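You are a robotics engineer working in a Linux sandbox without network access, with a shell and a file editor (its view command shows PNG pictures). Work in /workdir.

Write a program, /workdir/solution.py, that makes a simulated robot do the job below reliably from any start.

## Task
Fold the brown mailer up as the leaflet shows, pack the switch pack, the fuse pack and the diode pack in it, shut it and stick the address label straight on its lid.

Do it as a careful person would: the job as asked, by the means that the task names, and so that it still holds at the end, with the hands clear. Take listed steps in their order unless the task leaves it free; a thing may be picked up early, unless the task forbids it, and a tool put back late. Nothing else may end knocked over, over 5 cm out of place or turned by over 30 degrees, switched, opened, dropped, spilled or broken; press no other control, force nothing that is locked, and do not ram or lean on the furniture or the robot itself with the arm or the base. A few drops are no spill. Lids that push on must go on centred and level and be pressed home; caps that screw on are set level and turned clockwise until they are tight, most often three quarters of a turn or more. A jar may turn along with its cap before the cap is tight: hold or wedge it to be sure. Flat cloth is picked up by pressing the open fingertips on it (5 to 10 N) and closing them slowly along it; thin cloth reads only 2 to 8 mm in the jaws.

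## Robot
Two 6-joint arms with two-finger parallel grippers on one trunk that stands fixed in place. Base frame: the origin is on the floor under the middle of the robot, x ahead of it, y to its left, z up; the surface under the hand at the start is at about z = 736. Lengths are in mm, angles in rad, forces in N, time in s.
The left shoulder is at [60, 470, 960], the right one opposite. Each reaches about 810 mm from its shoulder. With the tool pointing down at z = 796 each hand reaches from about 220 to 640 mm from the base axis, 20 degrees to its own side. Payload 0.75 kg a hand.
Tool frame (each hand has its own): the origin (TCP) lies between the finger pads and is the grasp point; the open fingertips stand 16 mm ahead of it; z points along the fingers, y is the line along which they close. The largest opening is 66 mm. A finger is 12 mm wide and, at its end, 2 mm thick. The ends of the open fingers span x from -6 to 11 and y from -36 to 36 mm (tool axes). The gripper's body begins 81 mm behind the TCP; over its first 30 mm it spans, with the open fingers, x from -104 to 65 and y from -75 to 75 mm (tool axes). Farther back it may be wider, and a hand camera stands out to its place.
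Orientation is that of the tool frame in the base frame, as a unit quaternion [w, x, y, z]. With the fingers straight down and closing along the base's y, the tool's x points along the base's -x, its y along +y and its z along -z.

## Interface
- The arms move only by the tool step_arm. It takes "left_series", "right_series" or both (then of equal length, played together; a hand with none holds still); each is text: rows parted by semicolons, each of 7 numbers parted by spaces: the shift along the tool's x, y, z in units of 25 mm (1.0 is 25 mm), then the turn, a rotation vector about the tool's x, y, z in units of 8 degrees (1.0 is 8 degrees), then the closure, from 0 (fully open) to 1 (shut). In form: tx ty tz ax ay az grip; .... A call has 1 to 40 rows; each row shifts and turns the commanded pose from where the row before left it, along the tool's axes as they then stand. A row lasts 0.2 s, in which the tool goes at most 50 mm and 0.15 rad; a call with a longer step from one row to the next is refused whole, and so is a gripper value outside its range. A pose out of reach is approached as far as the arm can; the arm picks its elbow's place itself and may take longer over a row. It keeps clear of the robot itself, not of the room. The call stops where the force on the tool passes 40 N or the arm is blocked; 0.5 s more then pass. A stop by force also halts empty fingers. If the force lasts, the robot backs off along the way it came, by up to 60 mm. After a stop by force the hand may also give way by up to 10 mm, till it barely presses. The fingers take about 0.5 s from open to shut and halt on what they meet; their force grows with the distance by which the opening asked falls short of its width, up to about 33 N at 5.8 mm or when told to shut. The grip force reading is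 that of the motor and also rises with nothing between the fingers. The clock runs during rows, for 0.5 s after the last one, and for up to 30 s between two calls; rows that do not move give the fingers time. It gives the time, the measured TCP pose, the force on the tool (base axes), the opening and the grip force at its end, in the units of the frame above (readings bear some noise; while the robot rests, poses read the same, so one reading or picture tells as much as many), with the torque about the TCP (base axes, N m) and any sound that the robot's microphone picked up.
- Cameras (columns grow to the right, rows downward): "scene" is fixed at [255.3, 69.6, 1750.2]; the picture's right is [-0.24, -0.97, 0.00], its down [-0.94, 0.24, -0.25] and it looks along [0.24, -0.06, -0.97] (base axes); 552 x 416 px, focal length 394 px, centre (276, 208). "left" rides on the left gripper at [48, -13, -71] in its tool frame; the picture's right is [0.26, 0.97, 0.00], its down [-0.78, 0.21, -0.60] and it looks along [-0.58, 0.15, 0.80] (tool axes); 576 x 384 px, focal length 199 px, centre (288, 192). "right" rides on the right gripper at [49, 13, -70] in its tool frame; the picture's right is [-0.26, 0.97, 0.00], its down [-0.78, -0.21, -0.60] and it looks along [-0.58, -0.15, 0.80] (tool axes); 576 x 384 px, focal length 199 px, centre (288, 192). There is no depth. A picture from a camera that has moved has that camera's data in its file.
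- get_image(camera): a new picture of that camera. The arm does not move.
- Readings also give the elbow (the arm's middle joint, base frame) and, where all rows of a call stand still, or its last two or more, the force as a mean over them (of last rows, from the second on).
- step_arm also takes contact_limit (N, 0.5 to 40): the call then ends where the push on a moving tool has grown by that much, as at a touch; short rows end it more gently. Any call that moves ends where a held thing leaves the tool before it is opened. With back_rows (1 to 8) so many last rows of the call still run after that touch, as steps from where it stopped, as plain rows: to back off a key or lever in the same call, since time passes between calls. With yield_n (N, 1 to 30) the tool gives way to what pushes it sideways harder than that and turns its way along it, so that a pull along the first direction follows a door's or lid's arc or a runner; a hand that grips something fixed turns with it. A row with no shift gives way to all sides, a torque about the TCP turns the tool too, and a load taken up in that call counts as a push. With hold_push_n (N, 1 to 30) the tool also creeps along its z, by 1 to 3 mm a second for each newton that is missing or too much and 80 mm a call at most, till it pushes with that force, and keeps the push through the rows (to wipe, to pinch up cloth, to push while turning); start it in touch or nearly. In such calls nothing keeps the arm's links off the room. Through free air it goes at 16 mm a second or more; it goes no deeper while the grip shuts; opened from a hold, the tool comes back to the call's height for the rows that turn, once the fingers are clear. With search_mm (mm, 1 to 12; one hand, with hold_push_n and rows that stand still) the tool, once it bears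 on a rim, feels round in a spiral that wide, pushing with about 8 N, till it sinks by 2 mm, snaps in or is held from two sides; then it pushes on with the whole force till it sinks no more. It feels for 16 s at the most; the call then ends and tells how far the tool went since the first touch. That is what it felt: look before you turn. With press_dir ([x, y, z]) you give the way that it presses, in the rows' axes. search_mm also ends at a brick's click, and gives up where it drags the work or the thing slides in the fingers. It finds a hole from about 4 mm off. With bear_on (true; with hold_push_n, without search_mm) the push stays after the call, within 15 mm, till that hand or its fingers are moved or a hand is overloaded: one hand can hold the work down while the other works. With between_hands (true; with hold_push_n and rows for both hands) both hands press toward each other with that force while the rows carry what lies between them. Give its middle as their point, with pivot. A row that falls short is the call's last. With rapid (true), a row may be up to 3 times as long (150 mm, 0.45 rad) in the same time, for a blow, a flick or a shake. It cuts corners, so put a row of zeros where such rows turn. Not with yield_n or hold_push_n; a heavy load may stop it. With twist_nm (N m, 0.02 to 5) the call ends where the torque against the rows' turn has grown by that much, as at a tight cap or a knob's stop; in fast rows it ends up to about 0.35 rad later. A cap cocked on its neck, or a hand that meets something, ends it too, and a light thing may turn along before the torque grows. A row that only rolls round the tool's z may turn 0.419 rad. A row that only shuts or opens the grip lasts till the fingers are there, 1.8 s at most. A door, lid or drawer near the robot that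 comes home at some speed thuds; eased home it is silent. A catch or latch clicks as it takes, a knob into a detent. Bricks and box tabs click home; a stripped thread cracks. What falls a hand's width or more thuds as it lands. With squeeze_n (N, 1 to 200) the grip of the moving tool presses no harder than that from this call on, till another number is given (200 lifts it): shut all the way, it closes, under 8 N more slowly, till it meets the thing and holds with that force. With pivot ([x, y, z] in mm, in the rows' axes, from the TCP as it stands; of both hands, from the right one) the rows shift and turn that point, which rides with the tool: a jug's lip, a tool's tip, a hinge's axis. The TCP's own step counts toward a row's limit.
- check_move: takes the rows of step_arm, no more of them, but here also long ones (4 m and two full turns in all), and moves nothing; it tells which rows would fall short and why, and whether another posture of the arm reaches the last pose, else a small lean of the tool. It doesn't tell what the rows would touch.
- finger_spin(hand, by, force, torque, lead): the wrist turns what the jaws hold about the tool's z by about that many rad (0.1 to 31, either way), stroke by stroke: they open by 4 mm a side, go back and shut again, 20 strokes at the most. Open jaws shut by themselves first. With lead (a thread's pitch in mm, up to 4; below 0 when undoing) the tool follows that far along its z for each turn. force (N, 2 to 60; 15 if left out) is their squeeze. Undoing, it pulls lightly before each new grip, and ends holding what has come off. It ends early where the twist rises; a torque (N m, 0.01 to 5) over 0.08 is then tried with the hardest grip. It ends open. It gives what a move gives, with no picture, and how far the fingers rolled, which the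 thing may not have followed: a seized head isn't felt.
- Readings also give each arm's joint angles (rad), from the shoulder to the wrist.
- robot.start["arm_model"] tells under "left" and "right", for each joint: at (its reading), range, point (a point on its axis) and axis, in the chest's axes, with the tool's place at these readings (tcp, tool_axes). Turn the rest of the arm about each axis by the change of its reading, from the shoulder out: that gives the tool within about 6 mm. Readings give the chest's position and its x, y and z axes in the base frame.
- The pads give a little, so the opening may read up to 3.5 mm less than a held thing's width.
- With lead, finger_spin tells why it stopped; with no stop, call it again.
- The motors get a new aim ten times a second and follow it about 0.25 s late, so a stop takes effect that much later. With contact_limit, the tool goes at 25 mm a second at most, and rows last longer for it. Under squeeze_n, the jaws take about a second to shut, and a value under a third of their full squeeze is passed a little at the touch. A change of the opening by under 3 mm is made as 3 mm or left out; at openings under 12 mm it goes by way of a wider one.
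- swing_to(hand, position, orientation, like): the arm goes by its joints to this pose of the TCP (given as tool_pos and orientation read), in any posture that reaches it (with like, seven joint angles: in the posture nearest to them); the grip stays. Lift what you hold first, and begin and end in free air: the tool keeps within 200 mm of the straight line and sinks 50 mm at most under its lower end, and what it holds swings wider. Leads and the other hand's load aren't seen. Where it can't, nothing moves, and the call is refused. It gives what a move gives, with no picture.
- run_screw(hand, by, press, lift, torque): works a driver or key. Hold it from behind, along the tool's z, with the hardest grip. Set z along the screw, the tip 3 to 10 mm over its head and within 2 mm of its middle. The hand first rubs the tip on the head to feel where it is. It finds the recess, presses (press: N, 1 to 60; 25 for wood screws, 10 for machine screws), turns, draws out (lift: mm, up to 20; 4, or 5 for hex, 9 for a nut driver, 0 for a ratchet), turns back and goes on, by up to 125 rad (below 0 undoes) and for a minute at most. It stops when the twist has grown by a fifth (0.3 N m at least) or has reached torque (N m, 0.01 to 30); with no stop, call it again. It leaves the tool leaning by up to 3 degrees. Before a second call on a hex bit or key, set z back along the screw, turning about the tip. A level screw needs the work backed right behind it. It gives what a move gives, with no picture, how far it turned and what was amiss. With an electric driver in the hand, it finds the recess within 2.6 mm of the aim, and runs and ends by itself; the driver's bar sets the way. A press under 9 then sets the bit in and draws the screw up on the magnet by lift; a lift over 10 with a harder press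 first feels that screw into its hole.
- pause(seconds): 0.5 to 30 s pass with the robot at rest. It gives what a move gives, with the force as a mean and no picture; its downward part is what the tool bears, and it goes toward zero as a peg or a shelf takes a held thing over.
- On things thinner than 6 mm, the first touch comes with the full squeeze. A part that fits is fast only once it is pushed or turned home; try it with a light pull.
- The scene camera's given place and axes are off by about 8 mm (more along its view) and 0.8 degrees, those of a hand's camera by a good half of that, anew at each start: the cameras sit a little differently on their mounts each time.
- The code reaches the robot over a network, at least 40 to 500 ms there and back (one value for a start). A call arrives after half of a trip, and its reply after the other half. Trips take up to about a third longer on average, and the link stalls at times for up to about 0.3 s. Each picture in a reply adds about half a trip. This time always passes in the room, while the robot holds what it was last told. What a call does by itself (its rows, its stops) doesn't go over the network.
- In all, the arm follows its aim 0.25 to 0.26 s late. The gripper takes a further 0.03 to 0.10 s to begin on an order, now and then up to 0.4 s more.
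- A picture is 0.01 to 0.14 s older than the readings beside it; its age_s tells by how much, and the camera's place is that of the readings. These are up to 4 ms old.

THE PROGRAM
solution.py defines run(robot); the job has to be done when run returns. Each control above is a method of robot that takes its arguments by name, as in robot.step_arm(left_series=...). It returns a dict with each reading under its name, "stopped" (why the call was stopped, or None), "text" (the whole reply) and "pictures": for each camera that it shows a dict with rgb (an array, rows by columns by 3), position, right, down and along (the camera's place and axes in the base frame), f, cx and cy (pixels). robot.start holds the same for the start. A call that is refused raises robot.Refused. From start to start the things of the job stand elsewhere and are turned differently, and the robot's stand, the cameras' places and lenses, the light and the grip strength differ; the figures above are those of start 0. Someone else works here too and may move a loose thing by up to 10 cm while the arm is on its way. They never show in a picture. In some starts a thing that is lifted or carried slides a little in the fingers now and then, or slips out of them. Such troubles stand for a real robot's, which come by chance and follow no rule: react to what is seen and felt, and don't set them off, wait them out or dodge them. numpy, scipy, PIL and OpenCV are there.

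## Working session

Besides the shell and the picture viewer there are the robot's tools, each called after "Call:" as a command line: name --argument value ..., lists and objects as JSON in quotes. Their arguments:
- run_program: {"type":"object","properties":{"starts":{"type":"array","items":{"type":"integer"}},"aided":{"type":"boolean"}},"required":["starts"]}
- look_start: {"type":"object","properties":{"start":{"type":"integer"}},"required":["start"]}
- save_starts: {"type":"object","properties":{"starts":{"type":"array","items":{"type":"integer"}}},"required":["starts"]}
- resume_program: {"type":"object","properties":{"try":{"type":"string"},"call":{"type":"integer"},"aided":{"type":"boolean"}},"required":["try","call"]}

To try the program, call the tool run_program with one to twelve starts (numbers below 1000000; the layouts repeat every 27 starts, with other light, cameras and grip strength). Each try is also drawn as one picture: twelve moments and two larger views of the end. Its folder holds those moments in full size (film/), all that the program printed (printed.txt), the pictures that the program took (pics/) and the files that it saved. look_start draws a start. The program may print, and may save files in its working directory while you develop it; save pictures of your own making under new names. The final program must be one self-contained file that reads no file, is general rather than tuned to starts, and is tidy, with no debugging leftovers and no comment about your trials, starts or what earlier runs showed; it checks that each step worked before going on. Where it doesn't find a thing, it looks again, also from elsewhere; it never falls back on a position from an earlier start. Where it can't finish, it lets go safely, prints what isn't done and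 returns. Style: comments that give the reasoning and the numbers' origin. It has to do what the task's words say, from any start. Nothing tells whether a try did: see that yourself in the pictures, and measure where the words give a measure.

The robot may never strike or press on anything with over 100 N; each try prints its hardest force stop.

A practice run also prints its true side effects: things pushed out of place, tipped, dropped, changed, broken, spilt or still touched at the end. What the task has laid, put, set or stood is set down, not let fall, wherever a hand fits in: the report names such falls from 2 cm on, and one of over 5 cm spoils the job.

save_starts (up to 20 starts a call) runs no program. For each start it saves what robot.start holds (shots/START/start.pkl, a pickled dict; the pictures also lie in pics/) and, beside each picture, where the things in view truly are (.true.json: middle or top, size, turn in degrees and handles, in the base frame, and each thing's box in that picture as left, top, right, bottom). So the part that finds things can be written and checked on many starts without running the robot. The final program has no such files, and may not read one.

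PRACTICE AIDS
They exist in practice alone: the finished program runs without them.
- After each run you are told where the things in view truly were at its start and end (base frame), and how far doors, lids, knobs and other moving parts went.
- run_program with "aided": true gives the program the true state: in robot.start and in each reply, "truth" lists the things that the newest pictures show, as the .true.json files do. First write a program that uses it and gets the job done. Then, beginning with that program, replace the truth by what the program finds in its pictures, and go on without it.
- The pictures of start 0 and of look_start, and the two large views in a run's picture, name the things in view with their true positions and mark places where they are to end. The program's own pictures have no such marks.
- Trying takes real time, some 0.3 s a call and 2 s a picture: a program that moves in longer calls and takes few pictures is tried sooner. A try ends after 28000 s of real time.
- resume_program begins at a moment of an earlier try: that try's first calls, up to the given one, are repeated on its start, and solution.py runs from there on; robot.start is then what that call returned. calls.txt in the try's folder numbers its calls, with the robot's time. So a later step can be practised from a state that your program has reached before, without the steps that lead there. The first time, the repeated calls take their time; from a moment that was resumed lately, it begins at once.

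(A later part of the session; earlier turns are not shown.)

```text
truly, at the start (base frame, mm): brown mailer middle [338.0, -195.0, 738.0], turned -117.0 degrees; switch pack middle [288.0, 94.0, 745.0], turned 85.0 degrees; brown mailer inside top [341.0, -197.0, 740.0], turned -117.0 degrees; fuse pack middle [426.0, 105.0, 745.0], turned 38.0 degrees; diode pack middle [302.0, 19.0, 745.0], turned -14.0 degrees; address label middle [504.0, 43.0, 812.0], turned -66.0 degrees; brown mailer front wall middle [264.0, -157.0, 738.0], turned to 0.0 degrees (shut 90.0, open 0.0); brown mailer left front ear middle [313.0, -67.0, 738.0], turned to -0.0 degrees (shut 90.0, open 0.0); brown mailer left outer wall middle [391.0, -93.0, 738.0], turned to -0.0 degrees (shut 90.0, open 0.0); brown mailer back wall middle [411.0, -233.0, 738.0], turned to -0.0 degrees (shut 90.0, open 0.0); brown mailer left wall top middle [407.0, -62.0, 738.0], turned to -0.0 degrees (shut 90.0, open 0.0); brown mailer left inner wall middle [422.0, -32.0, 738.0], turned to -0.0 degrees (shut 90.0, open 0.0); brown mailer left back ear middle [457.0, -142.0, 738.0], turned to 0.0 degrees (shut 90.0, open 0.0); brown mailer right front ear middle [218.0, -249.0, 738.0], turned to -0.0 degrees (shut 90.0, open 0.0); brown mailer right outer wall middle [285.0, -297.0, 738.0], turned to -0.0 degrees (shut 90.0, open 0.0); label feeder middle [559.0, 68.0, 774.0], turned -66.0 degrees
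truly, at the end (base frame, mm): address label middle [390.0, -163.0, 801.0], turned -131.0 degrees; thumb screw middle [425.0, -698.0, 795.0], turned -93.0 degrees; case cover middle [435.0, -800.0, 796.0], turned -93.0 degrees; thumb screw middle [418.0, -839.0, 795.0], turned -93.0 degrees; grip clip middle [484.0, -767.0, 780.0], turned -93.0 degrees; torch body middle [435.0, -800.0, 773.0], turned -93.0 degrees
truly, parts that move: brown mailer front wall turns from 90 (shut) to 0 (open) degrees: 0 at the start, 0 to 136.3 on the way, 89.2 at the end; brown mailer left front ear turns from 90 (shut) to 0 (open) degrees: -0 at the start, -2.3 to 150.6 on the way, 89.4 at the end; brown mailer left outer wall turns from 90 (shut) to 0 (open) degrees: -0 at the start, -0 to 90.4 on the way, 89.6 at the end; brown mailer back wall turns from 90 (shut) to 0 (open) degrees: -0 at the start, -0 to 136 on the way, 91.2 at the end; brown mailer left wall top turns from 90 (shut) to 0 (open) degrees: -0 at the start, -0.1 to 148.5 on the way, 94.9 at the end; brown mailer left inner wall turns from 90 (shut) to 0 (open) degrees: -0 at the start, -0 to 95.6 on the way, 84.5 at the end; brown mailer left back ear turns from 90 (shut) to 0 (open) degrees: 0 at the start, -1.3 to 142.8 on the way, 89.4 at the end; brown mailer right front ear turns from 90 (shut) to 0 (open) degrees: -0 at the start, -2.3 to 134.7 on the way, 89.5 at the end
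The mailer is packed, shut and labelled.
test

start 117: the program crashed; ended at 1649 s after 810 calls; force stops 0; side effects: none; picture: runs/143_start117/film.png
truly, at the start (base frame, mm): brown mailer middle [379.0, -299.0, 736.0], turned 157.0 degrees; switch pack middle [401.0, 29.0, 742.0], turned 160.0 degrees; brown mailer inside top [377.0, -303.0, 737.0], turned 157.0 degrees; fuse pack middle [546.0, -18.0, 742.0], turned -43.0 degrees; diode pack middle [387.0, -66.0, 742.0], turned 131.0 degrees; address label middle [585.0, -59.0, 810.0], turned -107.0 degrees; brown mailer left back ear middle [440.0, -415.0, 736.0], turned to 0.0 degrees (shut 90.0, open 0.0); brown mailer back wall middle [346.0, -375.0, 736.0], turned to -0.0 degrees (shut 90.0, open 0.0); brown mailer left lid wing middle [401.0, -488.0, 736.0], turned to 0.0 degrees (shut 90.0, open 0.0); brown mailer left outer wall middle [484.0, -345.0, 736.0], turned to -0.0 degrees (shut 90.0, open 0.0); brown mailer lid middle [313.0, -450.0, 736.0], turned to -0.0 degrees (shut 90.0, open 0.0); brown mailer left wall top middle [516.0, -359.0, 736.0], turned to -0.0 degrees (shut 90.0, open 0.0); brown mailer left inner wall middle [547.0, -372.0, 736.0], turned to -0.0 degrees (shut 90.0, open 0.0); brown mailer right back ear middle [252.0, -333.0, 736.0], turned to 0.0 degrees (shut 90.0, open 0.0); brown mailer left front ear middle [505.0, -265.0, 736.0], turned to -0.0 degrees (shut 90.0, open 0.0); brown mailer tuck flap middle [282.0, -521.0, 736.0], turned to -0.0 degrees (shut 90.0, open 0.0)
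truly, at the end (base frame, mm): address label middle [427.0, -168.0, 799.0], turned -123.0 degrees; thumb screw middle [311.0, -775.0, 793.0], turned -104.0 degrees; case cover middle [300.0, -878.0, 794.0], turned -104.0 degrees; grip clip middle [355.0, -855.0, 778.0], turned -104.0 degrees; torch body middle [300.0, -878.0, 771.0], turned -104.0 degrees
truly, parts that move: brown mailer left back ear turns from 90 (shut) to 0 (open) degrees: 0 at the start, -0.9 to 141.2 on the way, 89.4 at the end; brown mailer back wall turns from 90 (shut) to 0 (open) degrees: -0 at the start, -0 to 139.4 on the way, 91.2 at the end; brown mailer left lid wing turns from 90 (shut) to 0 (open) degrees: 0 at the start, -2.9 to 160.3 on the way, 90.7 at the end; brown mailer left outer wall turns from 90 (shut) to 0 (open) degrees: -0 at the start, -0 to 90.4 on the way, 89.6 at the end; brown mailer lid turns from 90 (shut) to 0 (open) degrees: -0 at the start, -2.5 to 91.5 on the way, 91.5 at the end; brown mailer left wall top turns from 90 (shut) to 0 (open) degrees: -0 at the start, -0.1 to 145.2 on the way, 94.8 at the end; brown mailer left inner wall turns from 90 (shut) to 0 (open) degrees: -0 at the start, -0 to 96.2 on the way, 84.5 at the end; brown mailer right back ear turns from 90 (shut) to 0 (open) degrees: 0 at the start, -6.7 to 143.7 on the way, 89.5 at the end
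The mailer is packed, shut and labelled.
test

start 118: the program crashed; ended at 1473 s after 749 calls; force stops 0; side effects: none; picture: runs/143_start118/film.png
truly, at the start (base frame, mm): brown mailer middle [457.0, -106.0, 745.0], turned -119.0 degrees; switch pack middle [339.0, 181.0, 751.0], turned -123.0 degrees; brown mailer inside top [460.0, -108.0, 746.0], turned -119.0 degrees; fuse pack middle [539.0, 165.0, 751.0], turned -89.0 degrees; diode pack middle [536.0, 258.0, 751.0], turned 163.0 degrees; address label middle [605.0, 203.0, 819.0], turned -117.0 degrees; brown mailer right front ear middle [336.0, -157.0, 745.0], turned to -0.0 degrees (shut 90.0, open 0.0); brown mailer front wall middle [384.0, -67.0, 745.0], turned to 0.0 degrees (shut 90.0, open 0.0); brown mailer right outer wall middle [402.0, -207.0, 745.0], turned to -0.0 degrees (shut 90.0, open 0.0); brown mailer right wall top middle [385.0, -238.0, 745.0], turned to -0.0 degrees (shut 90.0, open 0.0); brown mailer right back ear middle [480.0, -235.0, 745.0], turned to 0.0 degrees (shut 90.0, open 0.0); brown mailer back wall middle [530.0, -146.0, 745.0], turned to -0.0 degrees (shut 90.0, open 0.0); brown mailer right inner wall middle [369.0, -268.0, 745.0], turned to -0.0 degrees (shut 90.0, open 0.0); brown mailer left front ear middle [434.0, 23.0, 745.0], turned to -0.0 degrees (shut 90.0, open 0.0); brown mailer left outer wall middle [512.0, -5.0, 745.0], turned to -0.0 degrees (shut 90.0, open 0.0); brown mailer left back ear middle [578.0, -55.0, 745.0], turned to 0.0 degrees (shut 90.0, open 0.0)
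truly, at the end (base frame, mm): address label middle [400.0, -162.0, 807.0], turned -133.0 degrees; thumb screw middle [476.0, -575.0, 802.0], turned -95.0 degrees; thumb screw middle [464.0, -716.0, 802.0], turned -95.0 degrees; case cover middle [482.0, -677.0, 803.0], turned -95.0 degrees; torch body middle [482.0, -677.0, 780.0], turned -95.0 degrees; grip clip middle [532.0, -646.0, 786.0], turned -95.0 degrees; scrap tray middle [326.0, -861.0, 756.0], turned -95.0 degrees; dead battery middle [524.0, -884.0, 758.0], turned -89.0 degrees
truly, parts that move: brown mailer right front ear turns from 90 (shut) to 0 (open) degrees: -0 at the start, -2.1 to 130.7 on the way, 89.5 at the end; brown mailer front wall turns from 90 (shut) to 0 (open) degrees: 0 at the start, -0.1 to 136.2 on the way, 89.2 at the end; brown mailer right outer wall turns from 90 (shut) to 0 (open) degrees: -0 at the start, -0 to 90.4 on the way, 89.6 at the end; brown mailer right wall top turns from 90 (shut) to 0 (open) degrees: -0 at the start, -0.1 to 141.6 on the way, 80.8 at the end; brown mailer right back ear turns from 90 (shut) to 0 (open) degrees: 0 at the start, -0.9 to 143.7 on the way, 89.5 at the end; brown mailer back wall turns from 90 (shut) to 0 (open) degrees: -0 at the start, -0 to 139.5 on the way, 91.2 at the end; brown mailer right inner wall turns from 90 (shut) to 0 (open) degrees: -0 at the start, -0 to 107.6 on the way, 98.5 at the end; brown mailer left front ear turns from 90 (shut) to 0 (open) degrees: -0 at the start, -2.1 to 127.3 on the way, 89.4 at the end
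The mailer is packed, shut and labelled.
test

start 119: the program crashed; ended at 1027 s after 514 calls; force stops 1, the hardest at 40 N; side effects: none; picture: runs/143_start119/film.png
truly, at the start (base frame, mm): brown mailer middle [380.0, -49.0, 747.0], turned 160.0 degrees; switch pack middle [290.0, 185.0, 753.0], turned -105.0 degrees; brown mailer inside top [379.0, -53.0, 748.0], turned 160.0 degrees; fuse pack middle [281.0, 331.0, 753.0], turned 118.0 degrees; diode pack middle [354.0, 261.0, 753.0], turned 87.0 degrees; address label middle [458.0, 206.0, 821.0], turned -93.0 degrees; label feeder middle [518.0, 203.0, 783.0], turned -93.0 degrees; brown mailer right outer wall middle [272.0, -10.0, 747.0], turned to -0.0 degrees (shut 90.0, open 0.0); brown mailer right wall top middle [239.0, 2.0, 747.0], turned to -0.0 degrees (shut 90.0, open 0.0); brown mailer right back ear middle [256.0, -91.0, 747.0], turned to 0.0 degrees (shut 90.0, open 0.0); brown mailer right inner wall middle [207.0, 14.0, 747.0], turned to -0.0 degrees (shut 90.0, open 0.0); brown mailer right front ear middle [311.0, 63.0, 747.0], turned to -0.0 degrees (shut 90.0, open 0.0); brown mailer back wall middle [352.0, -127.0, 747.0], turned to -0.0 degrees (shut 90.0, open 0.0); brown mailer front wall middle [408.0, 29.0, 747.0], turned to 0.0 degrees (shut 90.0, open 0.0); brown mailer right lid wing middle [235.0, -171.0, 747.0], turned to 0.0 degrees (shut 90.0, open 0.0); brown mailer lid middle [324.0, -204.0, 747.0], turned to -0.0 degrees (shut 90.0, open 0.0)
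truly, at the end (base frame, mm): brown mailer middle [371.0, -122.0, 747.0], turned -91.0 degrees; switch pack middle [290.0, 185.0, 753.0], turned -105.0 degrees; brown mailer inside top [375.0, -122.0, 748.0], turned -91.0 degrees; fuse pack middle [281.0, 331.0, 753.0], turned 118.0 degrees; address label middle [458.0, 206.0, 821.0], turned -93.0 degrees; brown mailer left front ear middle [316.0, -19.0, 777.0], turned to -1.2 degrees (shut 90.0, open 0.0); brown mailer left outer wall middle [373.0, -7.0, 747.0], turned to 0.0 degrees (shut 90.0, open 0.0); brown mailer left back ear middle [446.0, -20.0, 767.0], turned to 0.1 degrees (shut 90.0, open 0.0); brown mailer left wall top middle [373.0, 28.0, 747.0], turned to 0.4 degrees (shut 90.0, open 0.0); brown mailer back wall middle [446.0, -123.0, 768.0], turned to 42.3 degrees (shut 90.0, open 0.0); brown mailer right back ear middle [444.0, -225.0, 767.0], turned to -0.7 degrees (shut 90.0, open 0.0); brown mailer left inner wall middle [373.0, 62.0, 747.0], turned to 0.2 degrees (shut 90.0, open 0.0); brown mailer front wall middle [315.0, -121.0, 778.0], turned to 80.9 degrees (shut 90.0, open 0.0); brown mailer right lid wing middle [518.0, -219.0, 797.0], turned to 0.2 degrees (shut 90.0, open 0.0); brown mailer right front ear middle [314.0, -224.0, 777.0], turned to -1.2 degrees (shut 90.0, open 0.0); brown mailer lid middle [519.0, -124.0, 797.0], turned to -33.7 degrees (shut 90.0, open 0.0)
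truly, parts that move: brown mailer right outer wall turns from 90 (shut) to 0 (open) degrees: -0 at the start, -0 to 1 on the way, 0.4 at the end; brown mailer right wall top turns from 90 (shut) to 0 (open) degrees: -0 at the start, -0 to 0.4 on the way, 0.3 at the end; brown mailer right back ear turns from 90 (shut) to 0 (open) degrees: 0 at the start, -0.7 to 0.1 on the way, -0.7 at the end; brown mailer right inner wall turns from 90 (shut) to 0 (open) degrees: -0 at the start, -0 to -0 on the way, -0 at the end; brown mailer right front ear turns from 90 (shut) to 0 (open) degrees: -0 at the start, -2.1 to -0 on the way, -1.2 at the end; brown mailer back wall turns from 90 (shut) to 0 (open) degrees: -0 at the start, -0 to 98.5 on the way, 42.3 at the end; brown mailer front wall turns from 90 (shut) to 0 (open) degrees: 0 at the start, 0 to 136.3 on the way, 80.9 at the end; brown mailer right lid wing turns from 90 (shut) to 0 (open) degrees: 0 at the start, 0 to 0.2 on the way, 0.2 at the end
test

start 120: the program crashed; ended at 1752 s after 792 calls; force stops 0; side effects: none; picture: runs/143_start120/film.png
truly, at the start (base frame, mm): brown mailer middle [444.0, -133.0, 737.0], turned 172.0 degrees; switch pack middle [321.0, 161.0, 743.0], turned 151.0 degrees; brown mailer inside top [444.0, -137.0, 738.0], turned 172.0 degrees; fuse pack middle [311.0, 44.0, 743.0], turned -101.0 degrees; diode pack middle [385.0, 41.0, 743.0], turned -94.0 degrees; address label middle [517.0, 79.0, 811.0], turned -92.0 degrees; brown mailer right outer wall middle [330.0, -116.0, 737.0], turned to -0.0 degrees (shut 90.0, open 0.0); brown mailer back wall middle [432.0, -215.0, 737.0], turned to -0.0 degrees (shut 90.0, open 0.0); brown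 mailer right back ear middle [331.0, -199.0, 737.0], turned to 0.0 degrees (shut 90.0, open 0.0); brown mailer right wall top middle [296.0, -111.0, 737.0], turned to -0.0 degrees (shut 90.0, open 0.0); brown mailer front wall middle [456.0, -51.0, 737.0], turned to 0.0 degrees (shut 90.0, open 0.0); brown mailer right front ear middle [355.0, -37.0, 737.0], turned to -0.0 degrees (shut 90.0, open 0.0); brown mailer right inner wall middle [262.0, -106.0, 737.0], turned to -0.0 degrees (shut 90.0, open 0.0); brown mailer right lid wing middle [326.0, -282.0, 737.0], turned to 0.0 degrees (shut 90.0, open 0.0); brown mailer lid middle [420.0, -296.0, 737.0], turned to -0.0 degrees (shut 90.0, open 0.0); brown mailer left back ear middle [534.0, -229.0, 737.0], turned to 0.0 degrees (shut 90.0, open 0.0)
truly, at the end (base frame, mm): address label middle [353.0, -175.0, 800.0], turned -146.0 degrees; thumb screw middle [487.0, -661.0, 794.0], turned -91.0 degrees; case cover middle [500.0, -763.0, 795.0], turned -91.0 degrees; thumb screw middle [485.0, -803.0, 794.0], turned -91.0 degrees; torch body middle [500.0, -763.0, 772.0], turned -91.0 degrees; grip clip middle [548.0, -728.0, 779.0], turned -91.0 degrees; scrap tray middle [357.0, -957.0, 748.0], turned -91.0 degrees
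truly, parts that move: brown mailer right outer wall turns from 90 (shut) to 0 (open) degrees: -0 at the start, -0.1 to 90.3 on the way, 89.6 at the end; brown mailer back wall turns from 90 (shut) to 0 (open) degrees: -0 at the start, -0 to 140.1 on the way, 91.1 at the end; brown mailer right back ear turns from 90 (shut) to 0 (open) degrees: 0 at the start, -8 to 139.1 on the way, 89.5 at the end; brown mailer right wall top turns from 90 (shut) to 0 (open) degrees: -0 at the start, -0.1 to 139.5 on the way, 84.4 at the end; brown mailer front wall turns from 90 (shut) to 0 (open) degrees: 0 at the start, 0 to 136.7 on the way, 89.3 at the end; brown mailer right front ear turns from 90 (shut) to 0 (open) degrees: -0 at the start, -2.7 to 132.5 on the way, 89.4 at the end; brown mailer right inner wall turns from 90 (shut) to 0 (open) degrees: -0 at the start, -0 to 98.4 on the way, 94.9 at the end; brown mailer right lid wing turns from 90 (shut) to 0 (open) degrees: 0 at the start, 0 to 161.6 on the way, 91.5 at the end
The mailer is packed, shut and labelled.
test

start 121: the program crashed; ended at 1726 s after 707 calls; force stops 0; side effects: none; picture: runs/143_start121/film.png
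truly, at the start (base frame, mm): brown mailer middle [419.0, -147.0, 734.0], turned -131.0 degrees; switch pack middle [273.0, 19.0, 741.0], turned -135.0 degrees; brown mailer inside top [422.0, -150.0, 736.0], turned -131.0 degrees; fuse pack middle [461.0, 137.0, 741.0], turned 32.0 degrees; diode pack middle [353.0, 20.0, 741.0], turned 109.0 degrees; address label middle [568.0, 155.0, 808.0], turned -104.0 degrees; brown mailer right front ear middle [290.0, -170.0, 734.0], turned to -0.0 degrees (shut 90.0, open 0.0); brown mailer front wall middle [357.0, -92.0, 734.0], turned to 0.0 degrees (shut 90.0, open 0.0); brown mailer right outer wall middle [343.0, -233.0, 734.0], turned to -0.0 degrees (shut 90.0, open 0.0); brown mailer right wall top middle [320.0, -260.0, 734.0], turned to -0.0 degrees (shut 90.0, open 0.0); brown mailer left front ear middle [426.0, -16.0, 734.0], turned to -0.0 degrees (shut 90.0, open 0.0); brown mailer right inner wall middle [298.0, -285.0, 734.0], turned to -0.0 degrees (shut 90.0, open 0.0); label feeder middle [626.0, 141.0, 770.0], turned -104.0 degrees; brown mailer right back ear middle [413.0, -278.0, 734.0], turned to 0.0 degrees (shut 90.0, open 0.0); brown mailer back wall middle [482.0, -202.0, 734.0], turned to -0.0 degrees (shut 90.0, open 0.0); brown mailer left inner wall middle [541.0, -9.0, 734.0], turned to -0.0 degrees (shut 90.0, open 0.0)
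truly, at the end (base frame, mm): address label middle [379.0, -114.0, 797.0], turned -145.0 degrees; thumb screw middle [456.0, -596.0, 791.0], turned -90.0 degrees; thumb screw middle [456.0, -737.0, 791.0], turned -90.0 degrees; case cover middle [471.0, -697.0, 792.0], turned -90.0 degrees; torch body middle [471.0, -697.0, 769.0], turned -90.0 degrees; grip clip middle [518.0, -662.0, 776.0], turned -90.0 degrees; scrap tray middle [331.0, -893.0, 745.0], turned -90.0 degrees
truly, parts that move: brown mailer right front ear turns from 90 (shut) to 0 (open) degrees: -0 at the start, -1.4 to 130 on the way, 89.4 at the end; brown mailer front wall turns from 90 (shut) to 0 (open) degrees: 0 at the start, -0.1 to 135.6 on the way, 89.2 at the end; brown mailer right outer wall turns from 90 (shut) to 0 (open) degrees: -0 at the start, -0 to 90.4 on the way, 89.6 at the end; brown mailer right wall top turns from 90 (shut) to 0 (open) degrees: -0 at the start, -0 to 141 on the way, 87 at the end; brown mailer left front ear turns from 90 (shut) to 0 (open) degrees: -0 at the start, -1.4 to 125.4 on the way, 89.4 at the end; brown mailer right inner wall turns from 90 (shut) to 0 (open) degrees: -0 at the start, -0 to 96.3 on the way, 92.3 at the end; brown mailer right back ear turns from 90 (shut) to 0 (open) degrees: 0 at the start, -1 to 144.9 on the way, 89.5 at the end; brown mailer back wall turns from 90 (shut) to 0 (open) degrees: -0 at the start, -0 to 138.9 on the way, 91.2 at the end
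The mailer is packed, shut and labelled.
test

start 122: the program crashed; ended at 1508 s after 755 calls; force stops 0; side effects: none; picture: runs/143_start122/film.png
truly, at the start (base frame, mm): brown mailer middle [387.0, -164.0, 749.0], turned -79.0 degrees; switch pack middle [279.0, 143.0, 755.0], turned -58.0 degrees; brown mailer inside top [391.0, -163.0, 750.0], turned -79.0 degrees; fuse pack middle [407.0, 116.0, 755.0], turned 159.0 degrees; diode pack middle [368.0, 183.0, 755.0], turned 15.0 degrees; address label middle [511.0, 141.0, 822.0], turned -103.0 degrees; brown mailer front wall middle [306.0, -179.0, 749.0], turned to 0.0 degrees (shut 90.0, open 0.0); brown mailer left front ear middle [288.0, -78.0, 749.0], turned to -0.0 degrees (shut 90.0, open 0.0); brown mailer left outer wall middle [366.0, -51.0, 749.0], turned to -0.0 degrees (shut 90.0, open 0.0); brown mailer right front ear middle [326.0, -280.0, 749.0], turned to -0.0 degrees (shut 90.0, open 0.0); brown mailer left inner wall middle [353.0, 17.0, 749.0], turned to -0.0 degrees (shut 90.0, open 0.0); brown mailer left wall top middle [359.0, -16.0, 749.0], turned to -0.0 degrees (shut 90.0, open 0.0); brown mailer right outer wall middle [408.0, -277.0, 749.0], turned to -0.0 degrees (shut 90.0, open 0.0); brown mailer back wall middle [469.0, -148.0, 749.0], turned to -0.0 degrees (shut 90.0, open 0.0); brown mailer left back ear middle [448.0, -48.0, 749.0], turned to 0.0 degrees (shut 90.0, open 0.0); brown mailer right wall top middle [415.0, -311.0, 749.0], turned to -0.0 degrees (shut 90.0, open 0.0)
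truly, at the end (base frame, mm): address label middle [377.0, -162.0, 811.0], turned -147.0 degrees; thumb screw middle [569.0, -573.0, 806.0], turned -79.0 degrees; thumb screw middle [595.0, -712.0, 806.0], turned -79.0 degrees; case cover middle [602.0, -670.0, 807.0], turned -79.0 degrees; torch body middle [602.0, -670.0, 784.0], turned -79.0 degrees; grip clip middle [642.0, -626.0, 790.0], turned -79.0 degrees; scrap tray middle [500.0, -888.0, 760.0], turned -79.0 degrees
truly, parts that move: brown mailer front wall turns from 90 (shut) to 0 (open) degrees: 0 at the start, 0 to 136.5 on the way, 89.2 at the end; brown mailer left front ear turns from 90 (shut) to 0 (open) degrees: -0 at the start, -2.4 to 124 on the way, 89.4 at the end; brown mailer left outer wall turns from 90 (shut) to 0 (open) degrees: -0 at the start, -0 to 90.4 on the way, 89.6 at the end; brown mailer right front ear turns from 90 (shut) to 0 (open) degrees: -0 at the start, -2.4 to 127.8 on the way, 89.4 at the end; brown mailer left inner wall turns from 90 (shut) to 0 (open) degrees: -0 at the start, -0 to 94.3 on the way, 84.5 at the end; brown mailer left wall top turns from 90 (shut) to 0 (open) degrees: -0 at the start, -0.1 to 142.3 on the way, 94.8 at the end; brown mailer right outer wall turns from 90 (shut) to 0 (open) degrees: -0 at the start, -0.1 to 90.4 on the way, 89.6 at the end; brown mailer back wall turns from 90 (shut) to 0 (open) degrees: -0 at the start, -0 to 138.5 on the way, 91.1 at the end
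The mailer is packed, shut and labelled.
test

start 124: the program crashed; ended at 1444 s after 673 calls; force stops 0; side effects: none; picture: runs/143_start124/film.png
truly, at the start (base frame, mm): brown mailer middle [319.0, -172.0, 740.0], turned -93.0 degrees; switch pack middle [301.0, 149.0, 747.0], turned 66.0 degrees; brown mailer inside top [323.0, -172.0, 742.0], turned -93.0 degrees; fuse pack middle [230.0, 44.0, 747.0], turned -117.0 degrees; diode pack middle [398.0, 102.0, 747.0], turned 146.0 degrees; address label middle [481.0, 137.0, 814.0], turned -115.0 degrees; brown mailer left inner wall middle [330.0, 12.0, 740.0], turned to -0.0 degrees (shut 90.0, open 0.0); brown mailer left wall top middle [328.0, -22.0, 740.0], turned to -0.0 degrees (shut 90.0, open 0.0); brown mailer back wall middle [402.0, -176.0, 740.0], turned to -0.0 degrees (shut 90.0, open 0.0); brown mailer front wall middle [236.0, -167.0, 740.0], turned to 0.0 degrees (shut 90.0, open 0.0); brown mailer left outer wall middle [326.0, -57.0, 740.0], turned to -0.0 degrees (shut 90.0, open 0.0); brown mailer left back ear middle [406.0, -74.0, 740.0], turned to 0.0 degrees (shut 90.0, open 0.0); brown mailer left front ear middle [244.0, -64.0, 740.0], turned to -0.0 degrees (shut 90.0, open 0.0); brown mailer right outer wall middle [312.0, -286.0, 740.0], turned to -0.0 degrees (shut 90.0, open 0.0); brown mailer right back ear middle [394.0, -279.0, 740.0], turned to 0.0 degrees (shut 90.0, open 0.0); brown mailer right front ear middle [232.0, -269.0, 740.0], turned to -0.0 degrees (shut 90.0, open 0.0)
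truly, at the end (base frame, mm): brown mailer middle [364.0, -99.0, 740.0], turned -180.0 degrees; switch pack middle [394.0, -102.0, 750.0], turned 91.0 degrees; brown mailer inside top [364.0, -103.0, 742.0], turned -180.0 degrees; fuse pack middle [251.0, 39.0, 755.0], turned -114.0 degrees; diode pack middle [394.0, 205.0, 747.0], turned -146.0 degrees; address label middle [481.0, 137.0, 814.0], turned -115.0 degrees; brown mailer tuck flap middle [364.0, -153.0, 931.0], turned to 0.0 degrees (shut 90.0, open 0.0); brown mailer lid middle [364.0, -152.0, 853.0], turned to -0.1 degrees (shut 90.0, open 0.0); brown mailer right wall top middle [283.0, -99.0, 804.0], turned to 86.1 degrees (shut 90.0, open 0.0); brown mailer front wall middle [363.0, -47.0, 771.0], turned to 89.3 degrees (shut 90.0, open 0.0); brown mailer right lid wing middle [268.0, -152.0, 853.0], turned to 0.2 degrees (shut 90.0, open 0.0); brown mailer left lid wing middle [459.0, -152.0, 853.0], turned to -1.0 degrees (shut 90.0, open 0.0); brown mailer left wall top middle [444.0, -99.0, 803.0], turned to 88.4 degrees (shut 90.0, open 0.0); brown mailer right inner wall middle [287.0, -99.0, 773.0], turned to 93.2 degrees (shut 90.0, open 0.0); brown mailer right outer wall middle [280.0, -99.0, 772.0], turned to 89.6 degrees (shut 90.0, open 0.0); brown mailer left inner wall middle [440.0, -99.0, 773.0], turned to 91.0 degrees (shut 90.0, open 0.0)
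truly, parts that move: brown mailer left inner wall turns from 90 (shut) to 0 (open) degrees: -0 at the start, -0 to 94.2 on the way, 91 at the end; brown mailer left wall top turns from 90 (shut) to 0 (open) degrees: -0 at the start, -0 to 147.8 on the way, 88.4 at the end; brown mailer back wall turns from 90 (shut) to 0 (open) degrees: -0 at the start, -0 to 138.5 on the way, 89.4 at the end; brown mailer front wall turns from 90 (shut) to 0 (open) degrees: 0 at the start, -0.1 to 136.8 on the way, 89.3 at the end; brown mailer left outer wall turns from 90 (shut) to 0 (open) degrees: -0 at the start, -0 to 90.4 on the way, 89.6 at the end; brown mailer left back ear turns from 90 (shut) to 0 (open) degrees: 0 at the start, -1 to 146.4 on the way, 89.4 at the end; brown mailer left front ear turns from 90 (shut) to 0 (open) degrees: -0 at the start, -2.8 to 150.9 on the way, 89.4 at the end; brown mailer right outer wall turns from 90 (shut) to 0 (open) degrees: -0 at the start, -0 to 90.3 on the way, 89.6 at the end
test

start 126: the program crashed; ended at 1440 s after 709 calls; force stops 0; side effects: none; picture: runs/143_start126/film.png
truly, at the start (base frame, mm): brown mailer middle [349.0, -214.0, 740.0], turned -88.0 degrees; switch pack middle [371.0, 64.0, 747.0], turned -17.0 degrees; brown mailer inside top [353.0, -214.0, 742.0], turned -88.0 degrees; fuse pack middle [402.0, 150.0, 747.0], turned 17.0 degrees; diode pack middle [485.0, -15.0, 747.0], turned -68.0 degrees; address label middle [591.0, 110.0, 814.0], turned -122.0 degrees; brown mailer back wall middle [432.0, -211.0, 740.0], turned to -0.0 degrees (shut 90.0, open 0.0); brown mailer front wall middle [266.0, -216.0, 740.0], turned to 0.0 degrees (shut 90.0, open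 0.0); brown mailer right outer wall middle [352.0, -329.0, 740.0], turned to -0.0 degrees (shut 90.0, open 0.0); brown mailer left outer wall middle [346.0, -99.0, 740.0], turned to -0.0 degrees (shut 90.0, open 0.0); brown mailer right back ear middle [434.0, -314.0, 740.0], turned to 0.0 degrees (shut 90.0, open 0.0); brown mailer right front ear middle [270.0, -319.0, 740.0], turned to -0.0 degrees (shut 90.0, open 0.0); brown mailer left back ear middle [428.0, -109.0, 740.0], turned to 0.0 degrees (shut 90.0, open 0.0); brown mailer left front ear middle [265.0, -114.0, 740.0], turned to -0.0 degrees (shut 90.0, open 0.0); brown mailer right wall top middle [353.0, -364.0, 740.0], turned to -0.0 degrees (shut 90.0, open 0.0); brown mailer left wall top middle [345.0, -64.0, 740.0], turned to -0.0 degrees (shut 90.0, open 0.0)
truly, at the end (base frame, mm): address label middle [394.0, -169.0, 803.0], turned -134.0 degrees; thumb screw middle [417.0, -641.0, 797.0], turned -95.0 degrees; case cover middle [422.0, -744.0, 798.0], turned -95.0 degrees; thumb screw middle [404.0, -782.0, 797.0], turned -95.0 degrees; grip clip middle [472.0, -712.0, 782.0], turned -95.0 degrees; torch body middle [422.0, -744.0, 775.0], turned -95.0 degrees; scrap tray middle [265.0, -926.0, 751.0], turned -95.0 degrees
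truly, parts that move: brown mailer back wall turns from 90 (shut) to 0 (open) degrees: -0 at the start, -0 to 139.1 on the way, 91.2 at the end; brown mailer front wall turns from 90 (shut) to 0 (open) degrees: 0 at the start, 0 to 136 on the way, 89.2 at the end; brown mailer right outer wall turns from 90 (shut) to 0 (open) degrees: -0 at the start, -0 to 90.4 on the way, 89.6 at the end; brown mailer left outer wall turns from 90 (shut) to 0 (open) degrees: -0 at the start, -0 to 90.4 on the way, 89.6 at the end; brown mailer right back ear turns from 90 (shut) to 0 (open) degrees: 0 at the start, -6.6 to 138.7 on the way, 89.5 at the end; brown mailer right front ear turns from 90 (shut) to 0 (open) degrees: -0 at the start, -1.9 to 128 on the way, 89.5 at the end; brown mailer left back ear turns from 90 (shut) to 0 (open) degrees: 0 at the start, -0.9 to 145.6 on the way, 89.4 at the end; brown mailer left front ear turns from 90 (shut) to 0 (open) degrees: -0 at the start, -1.9 to 132.6 on the way, 89.4 at the end
The mailer is packed, shut and labelled.
test
```

```bash
cd /workdir && ./k.sh 143; grep -h -e DONE runs/143*/log.txt | tr '\n' ' '
```

```text
== 143_start109
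== 143_start111
== 143_start113
649 label pick656l L@[-8,-12,64] az-123 el14 r276 f0 R@[18,16,65] az30 el68 r90 f0 False [-325,-532,233]/-37/88
   ! the label is not on the lid.
684 label False [17,7,115]/-2/43
   ! the left arm cannot follow a line.
694 label False [9,11,107]/17/35
   ! the left arm cannot follow a line.
703 label False [17,8,115]/-4/42
   ! the left arm cannot follow a line.
713 label False [16,7,114]/-3/43
   ! the left arm cannot follow a line.
723 label False [17,8,94]/-3/42
   ! the left arm cannot follow a line.
== 143_start114
557 fuse pack t pick575l @579
   ! the fuse pack is not in sight.
== 143_start117
== 143_start118
== 143_start119
195 lay blank down @198 > tip0
265 445s STOP row 15 (right hand): the force on the t
207 back wall t D t @253 > B97 lid-47 tuck-52
   ! a move was cut short 
288 back wall t t @315 > 
   ! it has not worked.
345 back wall @349 > 
   ! it has not worked.
385 back wall @389 > 
   ! it has not worked.
421 back wall t @434 > 
   ! it has not worked.
== 143_start120
549 fuse pack pick557l @561
   ! the fuse pack is not in sight.
== 143_start121
505 fuse pack
   ! the fingers have not closed squarely on the fuse pack.
== 143_start122
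175 back wall t D D @236 right hand out of reach, approached as f245 > 
   ! a move was cut short 
== 143_start124
513 fuse pack t draw534
   ! the fuse pack is not where it was.
543 fuse pack
   ! the fuse pack is not in sight.
570 fuse pack
   ! the fuse pack is not in sight.
596 fuse pack
   ! the fuse pack is not in sight.
621 fuse pack
   ! the fuse pack is not in sight.
648 fuse pack
   ! the fuse pack is not in sight.
== 143_start126
662 1502s DONE 2160s real 665 1362s DONE 2036s real 779 1694s DONE 2422s real 810 1649s DONE 2473s real 749 1473s DONE 2175s real 792 1752s DONE 2423s real 707 1726s DONE 2345s real 754 1508s DONE 2184s real 709 1440s DONE 2114s real 
```

```bash
cd /workdir && grep -v SAVED runs/143_start113/log.txt | awk '$1>640 && $1<705' | cut -c1-170; sed -n '655,694p' runs/143_start113/calls.txt | cut -c1-60 | awk '{printf "%s %s %s|",$1,$2,$3}'; cat dev/tr4.py; ls runs/143_start113/pics/*.png | awk -F/ '{print $4}' | awk -F_ '$1>660 && $1<730' | tr '\n' ' '
```

```text
649 1234s look 2 fit581 (384.6,-147.6)/-141.8 F90 B90 lid92 tuck90 RBe90 RFe90 Ro90 Rt90 Ri90 Rw93 LBe90 LFe90 Lo90 Lt90 Li90 Lw88 | 
649 1234s FOLD 628 shut lid @632 > lid91 tuck88 Lt95 Li84
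660 1269s look 1 fit151 (383.6,-149.1)/-141.9 F90 B90 lid92 tuck90 RBe90 RFe90 Ro90 Rt90 Ri90 Rw93 LBe90 LFe90 Lo90 Lt90 Li90 Lw88 | 
678 1302s look 0 fit124 (388.5,-145.1)/-141.8 F90 B90 lid92 tuck90 RBe90 RFe90 Ro90 Rt90 Ri90 Rw93 LBe90 LFe90 Lo90 Lt90 Li90 Lw88 | 
679 1302s DELIVER 649 label pick656l L@[-8,-12,64] az-123 el14 r276 f0 R@[18,16,65] az30 el68 r90 f0 False [-325,-532,233]/-37/88
679 1302s SETBACK the label is not on the lid.
681 1304s look 0 fit124 (388.4,-145.2)/-141.8 F90 B90 lid92 tuck90 RBe90 RFe90 Ro90 Rt90 Ri90 Rw93 LBe90 LFe90 Lo90 Lt90 Li90 Lw88 | 
684 1309s look 1 fit526 (382.9,-148.7)/-142.0 F90 B90 lid92 tuck90 RBe90 RFe90 Ro90 Rt90 Ri90 Rw88 LBe90 LFe90 Lo90 Lt90 Li90 Lw88 | 
687 1315s look 1 fit174 (383.1,-148.8)/-141.7 F90 B90 lid92 tuck90 RBe90 RFe90 Ro90 Rt90 Ri90 Rw88 LBe90 LFe90 Lo90 Lt90 Li90 Lw88 | 
689 1318s DELIVER 684 label False [17,7,115]/-2/43
689 1318s SETBACK the left arm cannot follow a line.
691 1323s look 0 fit126 (388.6,-144.9)/-141.8 F90 B90 lid92 tuck90 RBe90 RFe90 Ro90 Rt90 Ri90 Rw88 LBe90 LFe90 Lo90 Lt90 Li90 Lw88 | 
694 1329s look 1 fit301 (383.0,-146.5)/-141.6 F90 B90 lid91 tuck90 RBe90 RFe90 Ro90 Rt90 Ri90 Rw83 LBe90 LFe90 Lo90 Lt90 Li90 Lw88 | 
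697 1336s look 1 fit192 (384.1,-147.7)/-141.8 F90 B90 lid91 tuck90 RBe90 RFe90 Ro90 Rt90 Ri90 Rw83 LBe90 LFe90 Lo90 Lt90 Li90 Lw88 | 
698 1336s DELIVER 694 label False [9,11,107]/17/35
698 1336s SETBACK the left arm cannot follow a line.
700 1342s look 0 fit127 (388.8,-144.8)/-141.8 F90 B90 lid91 tuck90 RBe90 RFe90 Ro90 Rt90 Ri90 Rw83 LBe90 LFe90 Lo90 Lt90 Li90 Lw88 | 
703 1347s look 1 fit290 (381.1,-147.3)/-142.2 F90 B90 lid93 tuck90 RBe90 RFe90 Ro90 Rt90 Ri90 Rw88 LBe90 LFe90 Lo90 Lt90 Li90 Lw88 | 
655 1254.1 s|656 1256.3 s|657 1265.3 s|658 1268.9 s|659 1269.0 s|660 1269.0 s|661 1269.4 s|662 1271.0 s|663 1272.1 s|664 1273.1 s|665 1274.1 s|666 1275.0 s|667 1276.0 s|668 1277.8 s|669 1280.4 s|670 1284.6 s|671 1285.7 s|672 1287.1 s|673 1288.7 s|674 1289.7 s|675 1295.7 s|676 1297.7 s|677 1302.5 s|678 1302.5 s|679 1302.9 s|680 1304.4 s|681 1304.6 s|682 1308.7 s|683 1308.8 s|684 1308.8 s|685 1315.3 s|686 1315.3 s|687 1315.4 s|688 1315.8 s|689 1318.0 s|690 1323.3 s|691 1323.3 s|692 1329.0 s|693 1329.0 s|694 1329.1 s|"""tr4.py run first last : both fingertips in the TRUE mailer frame (yaw only), forces, widths, changed angles"""
import sys,pickle; sys.path.insert(0,'/workdir'); from solution import *
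h=open(f'/workdir/runs/{sys.argv[1]}/log.pkl','rb'); a,b=map(int,sys.argv[2:4]); old={}
while True:
    try: e=pickle.load(h)
    except EOFError: break
    if not a<=e['n']<=b or e['call']=='get_image': continue
    m,A=e['true']; P=e['mailer'][0]; T=lying(*m['centre'][:2],P[2,3],m['yaw']); o=[]
    for n in ('left','right'):
        sent,q,sense,push,zero,trim,foot,mount=e['cmd'][n]
        rep=pose_of(Rotation.from_quat(np.roll(e[n+'_orientation'],-1)).as_matrix(),e[n+'_tool_pos'])
        tool=foot@forward(SHOULDER[n],backward(SHOULDER[n],rep)+zero); want=foot@forward(SHOULDER[n],q)
        I=lambda v:','.join('%d'%round(x) for x in v)
        if norm(apply(inverse(P)@tool,TIP))<300: o.append(f"{n[0]} {I(apply(inverse(P)@tool,TIP))} e{I(rotate(inverse(P),apply(tool,TIP)-apply(want,TIP)))} f{I(rotate(inverse(P),e[n+'_wrist_force']))} w{e[n+'_gripper_width']:.0f}")
    D=inverse(P)@T
    print(e['n'],f"M{I(D[:2,3])},{m['centre'][2]-P[2,3]:.0f}/{yaw_of(D):.0f}/{m['tilt']:.0f}",*o,*[f'{SHORT[k]}{v:.0f}' for k,v in A.items() if old and abs(v-old[k])>1.5]); old=A
661_left.png 666_scene.png 667_right.png 676_scene.png 677_left.png 678_right.png 688_scene.png 689_left.png 690_scene.png 707_scene.png 708_scene.png 710_scene.png 712_scene.png 713_right.png 715_scene.png 716_left.png 717_scene.png 720_scene.png 722_scene.png 723_right.png 725_scene.png 726_left.png 727_scene.png 729_scene.png 
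```

```bash
cd /workdir/dev && python3 tr4.py 143_start113 657 677; python3 - <<'E'
import sys; sys.path[:0]=['/workdir']
from lib import *; from lp import entries
E=entries('143_start113')
for n in range(656,678):
    e=E[n]; l={x['name']:x for x in e.get('truth') or []}.get('address label')
    if l: print(n,apply(inverse(e['mailer'][0]),l['centre']).round(),round(float(wrap(l['yaw']-yaw_of(e['mailer'][0]),180))),l.get('tilt'),end='|')
E
cd ..; P=runs/143_start113/pics; python3 dev/sheet.py 2 1 $P/689_left.png $P/690_scene.png $P/716_left.png $P/708_scene.png; grep -h 'DELIVER.*label pick' runs/143*/log.txt | cut -d' ' -f6- | cut -c1-150
```

```text
657 M-3,-1,2/1/0 l -44,-42,218 e-36,-37,100 f-1,11,-2 w0
658 M-3,-1,2/1/0 l -8,-1,119 e0,4,2 f-2,-17,4 w0
662 M-3,-1,2/1/0 l -7,-2,119 e2,2,2 f2,-16,4 w0
663 M-3,-1,2/1/0 l -9,-1,100 e-1,3,3 f-2,-5,3 w0
664 M-3,-1,2/1/0 l -9,-5,95 e-1,-1,-3 f-1,19,-7 w0
665 M-3,-1,2/1/0 l -9,-6,95 e0,-1,-2 f-1,2,-6 w0
666 M-3,-1,2/1/0 l -7,-5,96 e1,-1,-2 f-1,-2,-5 w0
667 M-3,-1,2/1/0 l -7,-5,97 e1,0,0 f-1,-1,-5 w0
668 M-3,-1,2/1/0 l -7,-3,87 e1,1,2 f-1,-17,6 w0
669 M-3,-1,2/1/0 l -8,-6,74 e1,2,3 f0,4,4 w0
670 M-3,-1,2/1/0 l -8,-6,73 e1,2,3 f0,3,4 w0 r 24,17,111 e1,-2,2 f-2,1,5 w0
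671 M-3,-1,2/1/0 l -8,-6,73 e1,2,3 f0,3,4 w0 r 25,17,109 e2,-2,0 f1,0,3 w0
672 M-3,-1,2/1/0 l -8,-6,73 e1,2,3 f0,4,4 w0 r 18,14,72 e1,-2,0 f-3,0,5 w0
673 M-3,-1,2/1/0 l -8,-6,73 e1,2,2 f0,3,3 w0 r 19,13,67 e2,-2,1 f5,0,9 w0
674 M-3,-1,2/1/0 l -8,-6,73 e1,2,2 f-1,2,5 w0 r 20,13,67 e3,-2,0 f1,0,1 w0
675 M-3,-1,2/1/0 l -52,-63,116 e3,0,-2 f-1,10,-1 w0 r 20,13,67 e4,-2,0 f2,-1,1 w0
676 M-3,-1,2/1/0 l -52,-63,116 e3,0,-2 f-1,11,0 w0 r 27,16,111 e0,-1,1 f0,0,-9 w0
677 M-3,-1,2/1/0
656 [-326. -121.  123.] 63 12|657 [-26. -39. 199.] -17 46|658 [ 16.   7. 113.] -1 25|659 [ 16.   7. 113.] -1 25|660 [ 16.   7. 113.] -1 25|661 [ 16.   7. 113.] -1 25|662 [ 18.   6. 114.] -1 30|663 [15.  7. 95.] -1 30|664 [15.  2. 89.] 0 30|665 [15.  2. 90.] 0 31|666 [16.  2. 91.] -1 31|667 [16.  3. 92.] -1 31|668 [17.  4. 82.] -1 31|669 [16.  5. 74.] 3 26|670 [16.  5. 74.] 3 24|671 [16.  5. 74.] 3 24|672 [16.  5. 74.] 3 24|673 [16.  3. 72.] -1 22|674 [16.  3. 72.] -1 22|675 [-32. -47. 105.] 17 33|676 [-32. -47. 105.] 17 33|677 [-329. -532.  233.] -37 88|pick632l L@[-8,-12,63] az-133 el11 r271 f0 R@[40,16,64] az-30 el68 r180 f0 seen[22, 5]/-1 [24,1,64]/-1/3
pick627l L@[-8,-12,62] az-134 el11 r272 f0 R@[40,16,64] az90 el68 r180 f0 seen[22, 7]/-5 [25,7,65]/-5/3
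pick656l L@[-8,-12,64] az-123 el14 r276 f0 R@[18,16,65] az30 el68 r90 f0 False [-325,-532,233]/-37/88
pick749l L@[-8,-12,63] az-119 el11 r270 f0 R@[40,16,64] az90 el68 r180 f0 seen[23, 5]/-0 [21,3,65]/-1/3
pick778l L@[-8,-12,63] az-133 el9 r272 f0 R@[40,16,64] az90 el68 r180 f0 seen[20, 8]/0 [22,6,64]/0/3
pick715l L@[-8,-12,64] az-139 el11 r272 f0 R@[40,16,65] az90 el68 r180 f0 seen[17, 3]/-3 [13,5,64]/-3/3
pick759l L@[-8,-12,65] az-118 el12 r272 f0 R@[40,16,65] az90 el68 r180 f0 seen[21, 6]/1 [16,9,65]/1/3
pick673l L@[-8,-12,64] az-121 el11 r272 f0 R@[18,16,65] az30 el68 r90 f0 seen[23, 3]/-2 [26,4,65]/-2/3
pick725l L@[-8,-12,61] az-120 el11 r272 f0 R@[18,16,63] az30 el68 r90 f0 seen[18, 6]/-0 [20,3,64]/-0/3
pick674l L@[-8,-12,63] az-134 el11 r271 f0 R@[40,16,65] az90 el68 r180 f0 seen[22, 5]/-0 [22,9,65]/-2/3
```

View /workdir/v/s.png

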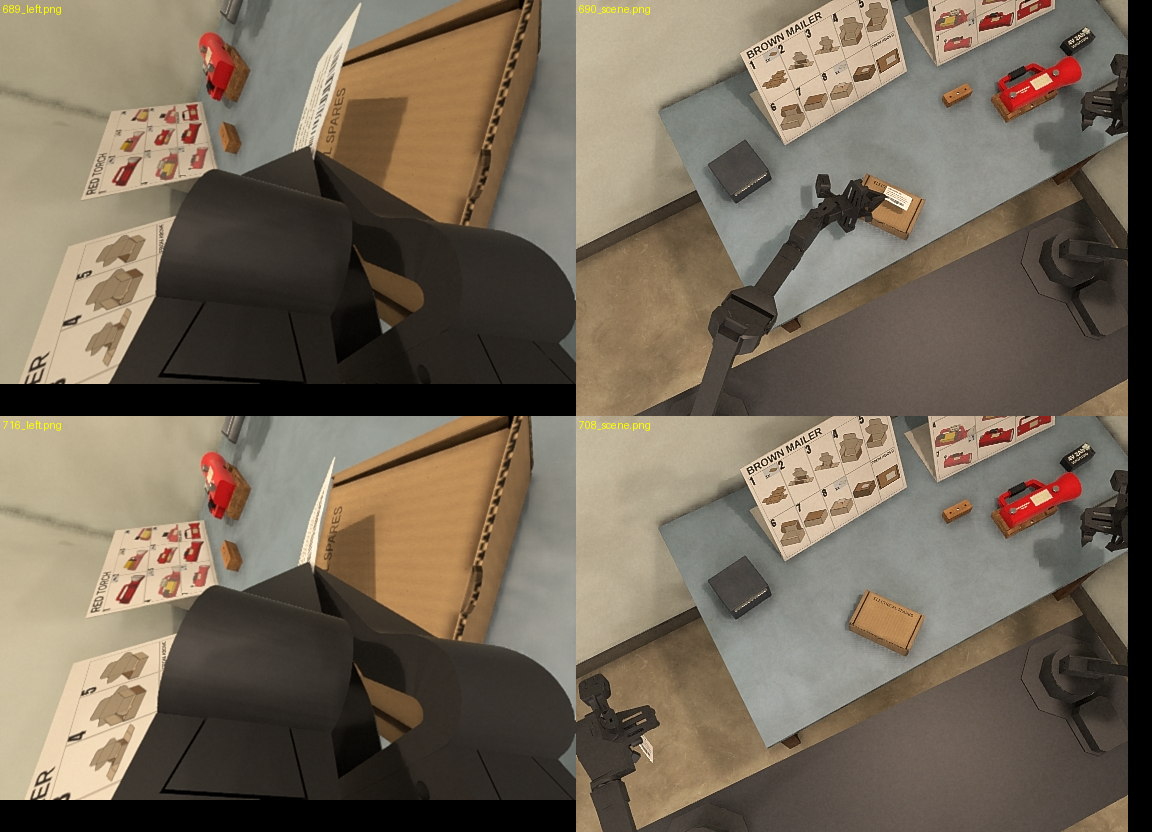

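```bash
cd /workdir/dev && cat > lab3.py <<'E'
import sys,glob; sys.path[:0]=['/workdir']
from lib import *; from lp import entries
for d in sum([sorted(glob.glob(f'/workdir/runs/{a}*')) for a in sys.argv[1:]],[]):
    o=[];last=None;m=None
    for n,e in entries(d.split('/')[-1]).items():
        t={x['name']:x for x in e.get('truth') or []}
        m=t.get('brown mailer')
        if 'address label' in t and e['mailer']:
            l=t['address label']; P=e['mailer'][0]; p=apply(inverse(P),l['centre'])
            if norm(p[:2])<60 and p[2]<125:
                s=f"{p[1]:.0f},{p[2]:.0f}:{wrap(l['yaw']-yaw_of(P),180):+.0f}/{l.get('tilt',0)}"+(f"M{wrap(m['yaw']-yaw_of(P)):.0f}" if m else '')
                if s!=last: o.append(s)
                last=s
    if o: print(d[-12:],*o[-9:],sep='|')
E
python3 lab3.py 143 142 | grep -v t113; sed -n 140,165p ../src/70_folding.py
```

```text
143_start109|5,81:-2/36M-0|2,70:-0/7M-0|2,70:-1/7M-0|2,70:-1/6M-0|1,66:-1/7M-0|1,64:-1/3M-0|1,64:-1/3|3,64:-1/3|4,64:-1/3
143_start111|11,78:-2/30M-0|10,73:-1/12M-0|10,73:-2/12M-0|10,72:-3/13M-0|10,72:-3/15M-0|4,65:-5/3M-0|7,65:-5/3M-0|7,65:-5/3|4,65:-4/3
143_start114|5,90:-3/29M0|5,77:-2/29M0|5,72:-1/10M0|5,71:-2/12M0|4,67:-1/4M0|4,65:-1/3M0|3,65:-1/3M0|3,65:-1/3|2,65:-1/3
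143_start117|8,78:-1/34|7,71:+1/11|7,71:-1/12|5,67:-0/8|5,64:-0/3|6,64:+0/3|5,64:-1/3|6,64:-1/3|11,64:+0/3
143_start118|13,81:-0/43|9,75:+1/25|9,74:+1/25|8,74:-0/24|8,74:-4/24|5,68:-3/8|5,64:-3/3|4,64:-3/3|5,64:-2/3
143_start120|10,82:-1/31M0|10,73:-1/13M0|10,72:-3/15M0|10,72:-2/15M0|9,67:+0/6M-1|9,65:+0/3M-1|9,65:+1/3M-0|9,65:+1/3|12,65:-2/3
143_start121|6,107:-3/33|7,107:-2/32|6,89:-3/32|7,77:-2/28|5,72:-0/8|5,72:-1/8|5,71:-1/13|4,65:-2/3|6,65:-2/3
143_start122|3,86:-1/30|4,76:-1/28|4,72:-0/11|4,72:-0/12|4,71:-0/21|2,66:-0/7|2,64:-0/3|3,64:-0/3|8,64:-1/3
143_start126|13,93:-4/37M-1|12,78:-2/30M-1|9,71:-1/5M-1|9,70:-1/5M-2|8,66:-2/1M-1|9,65:-2/3M-1|9,65:-2/3|8,65:-1/3|5,65:-1/3
/142_start61|1,72:-1/18|0,72:-1/18|-0,72:+1/18|0,72:+1/18|-1,66:+1/2|-1,65:+1/3|-5,65:+1/3|-3,65:+2/3|-2,65:+2/3
    if shape.angles['tuck'] < 15:
        return Task([pinching(shape, 'tuck', spots, ({'tuck': 100}, {'tuck': 55}), 2)])
    goals = {'lid': -40, 'tuck': 110}, {'tuck': 136}, {'lid': -12, 'tuck': 80}
    return Task([pinching(shape, 'tuck', spots, goals, 8), holding_top(shape)])


def shut_lid(shape):
    """Bent square, the tuck flap would come down on the front wall; it clears that from 107 degrees on."""
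    lid, tuck = shape.angles['lid'], shape.angles['tuck']
    stages = [*np.linspace((lid, tuck), (lid, 120), 5), *np.linspace((lid, 120), (64, 120), 6)[1:]]
    return Task([shutting(shape, stages), holding_top(shape)])


def reopen_lid(shape):
    """A tuck flap that has missed the box can be bent in again only with the lid upright."""
    spots = spots_on('tuck', flap_length('tuck'), (-30, 0, 30), CARD)
    ways = all_ways(spots, np.arange(-150, -29, 15), (35, 45, 55), UPPER_ROLLS, follows=(0, -15))
    return Task([sweeping(shape, 'tuck', ways, 'lid', -30, 2, 20, ['tuck'], heel=24), holding_top(shape)])


def press_lid(shape):
    return Task([rocking(shape, 'lid', spots_on('lid', 85, (-30, 0, 30)), {'lid': 91, 'tuck': 89}, 20)])
```

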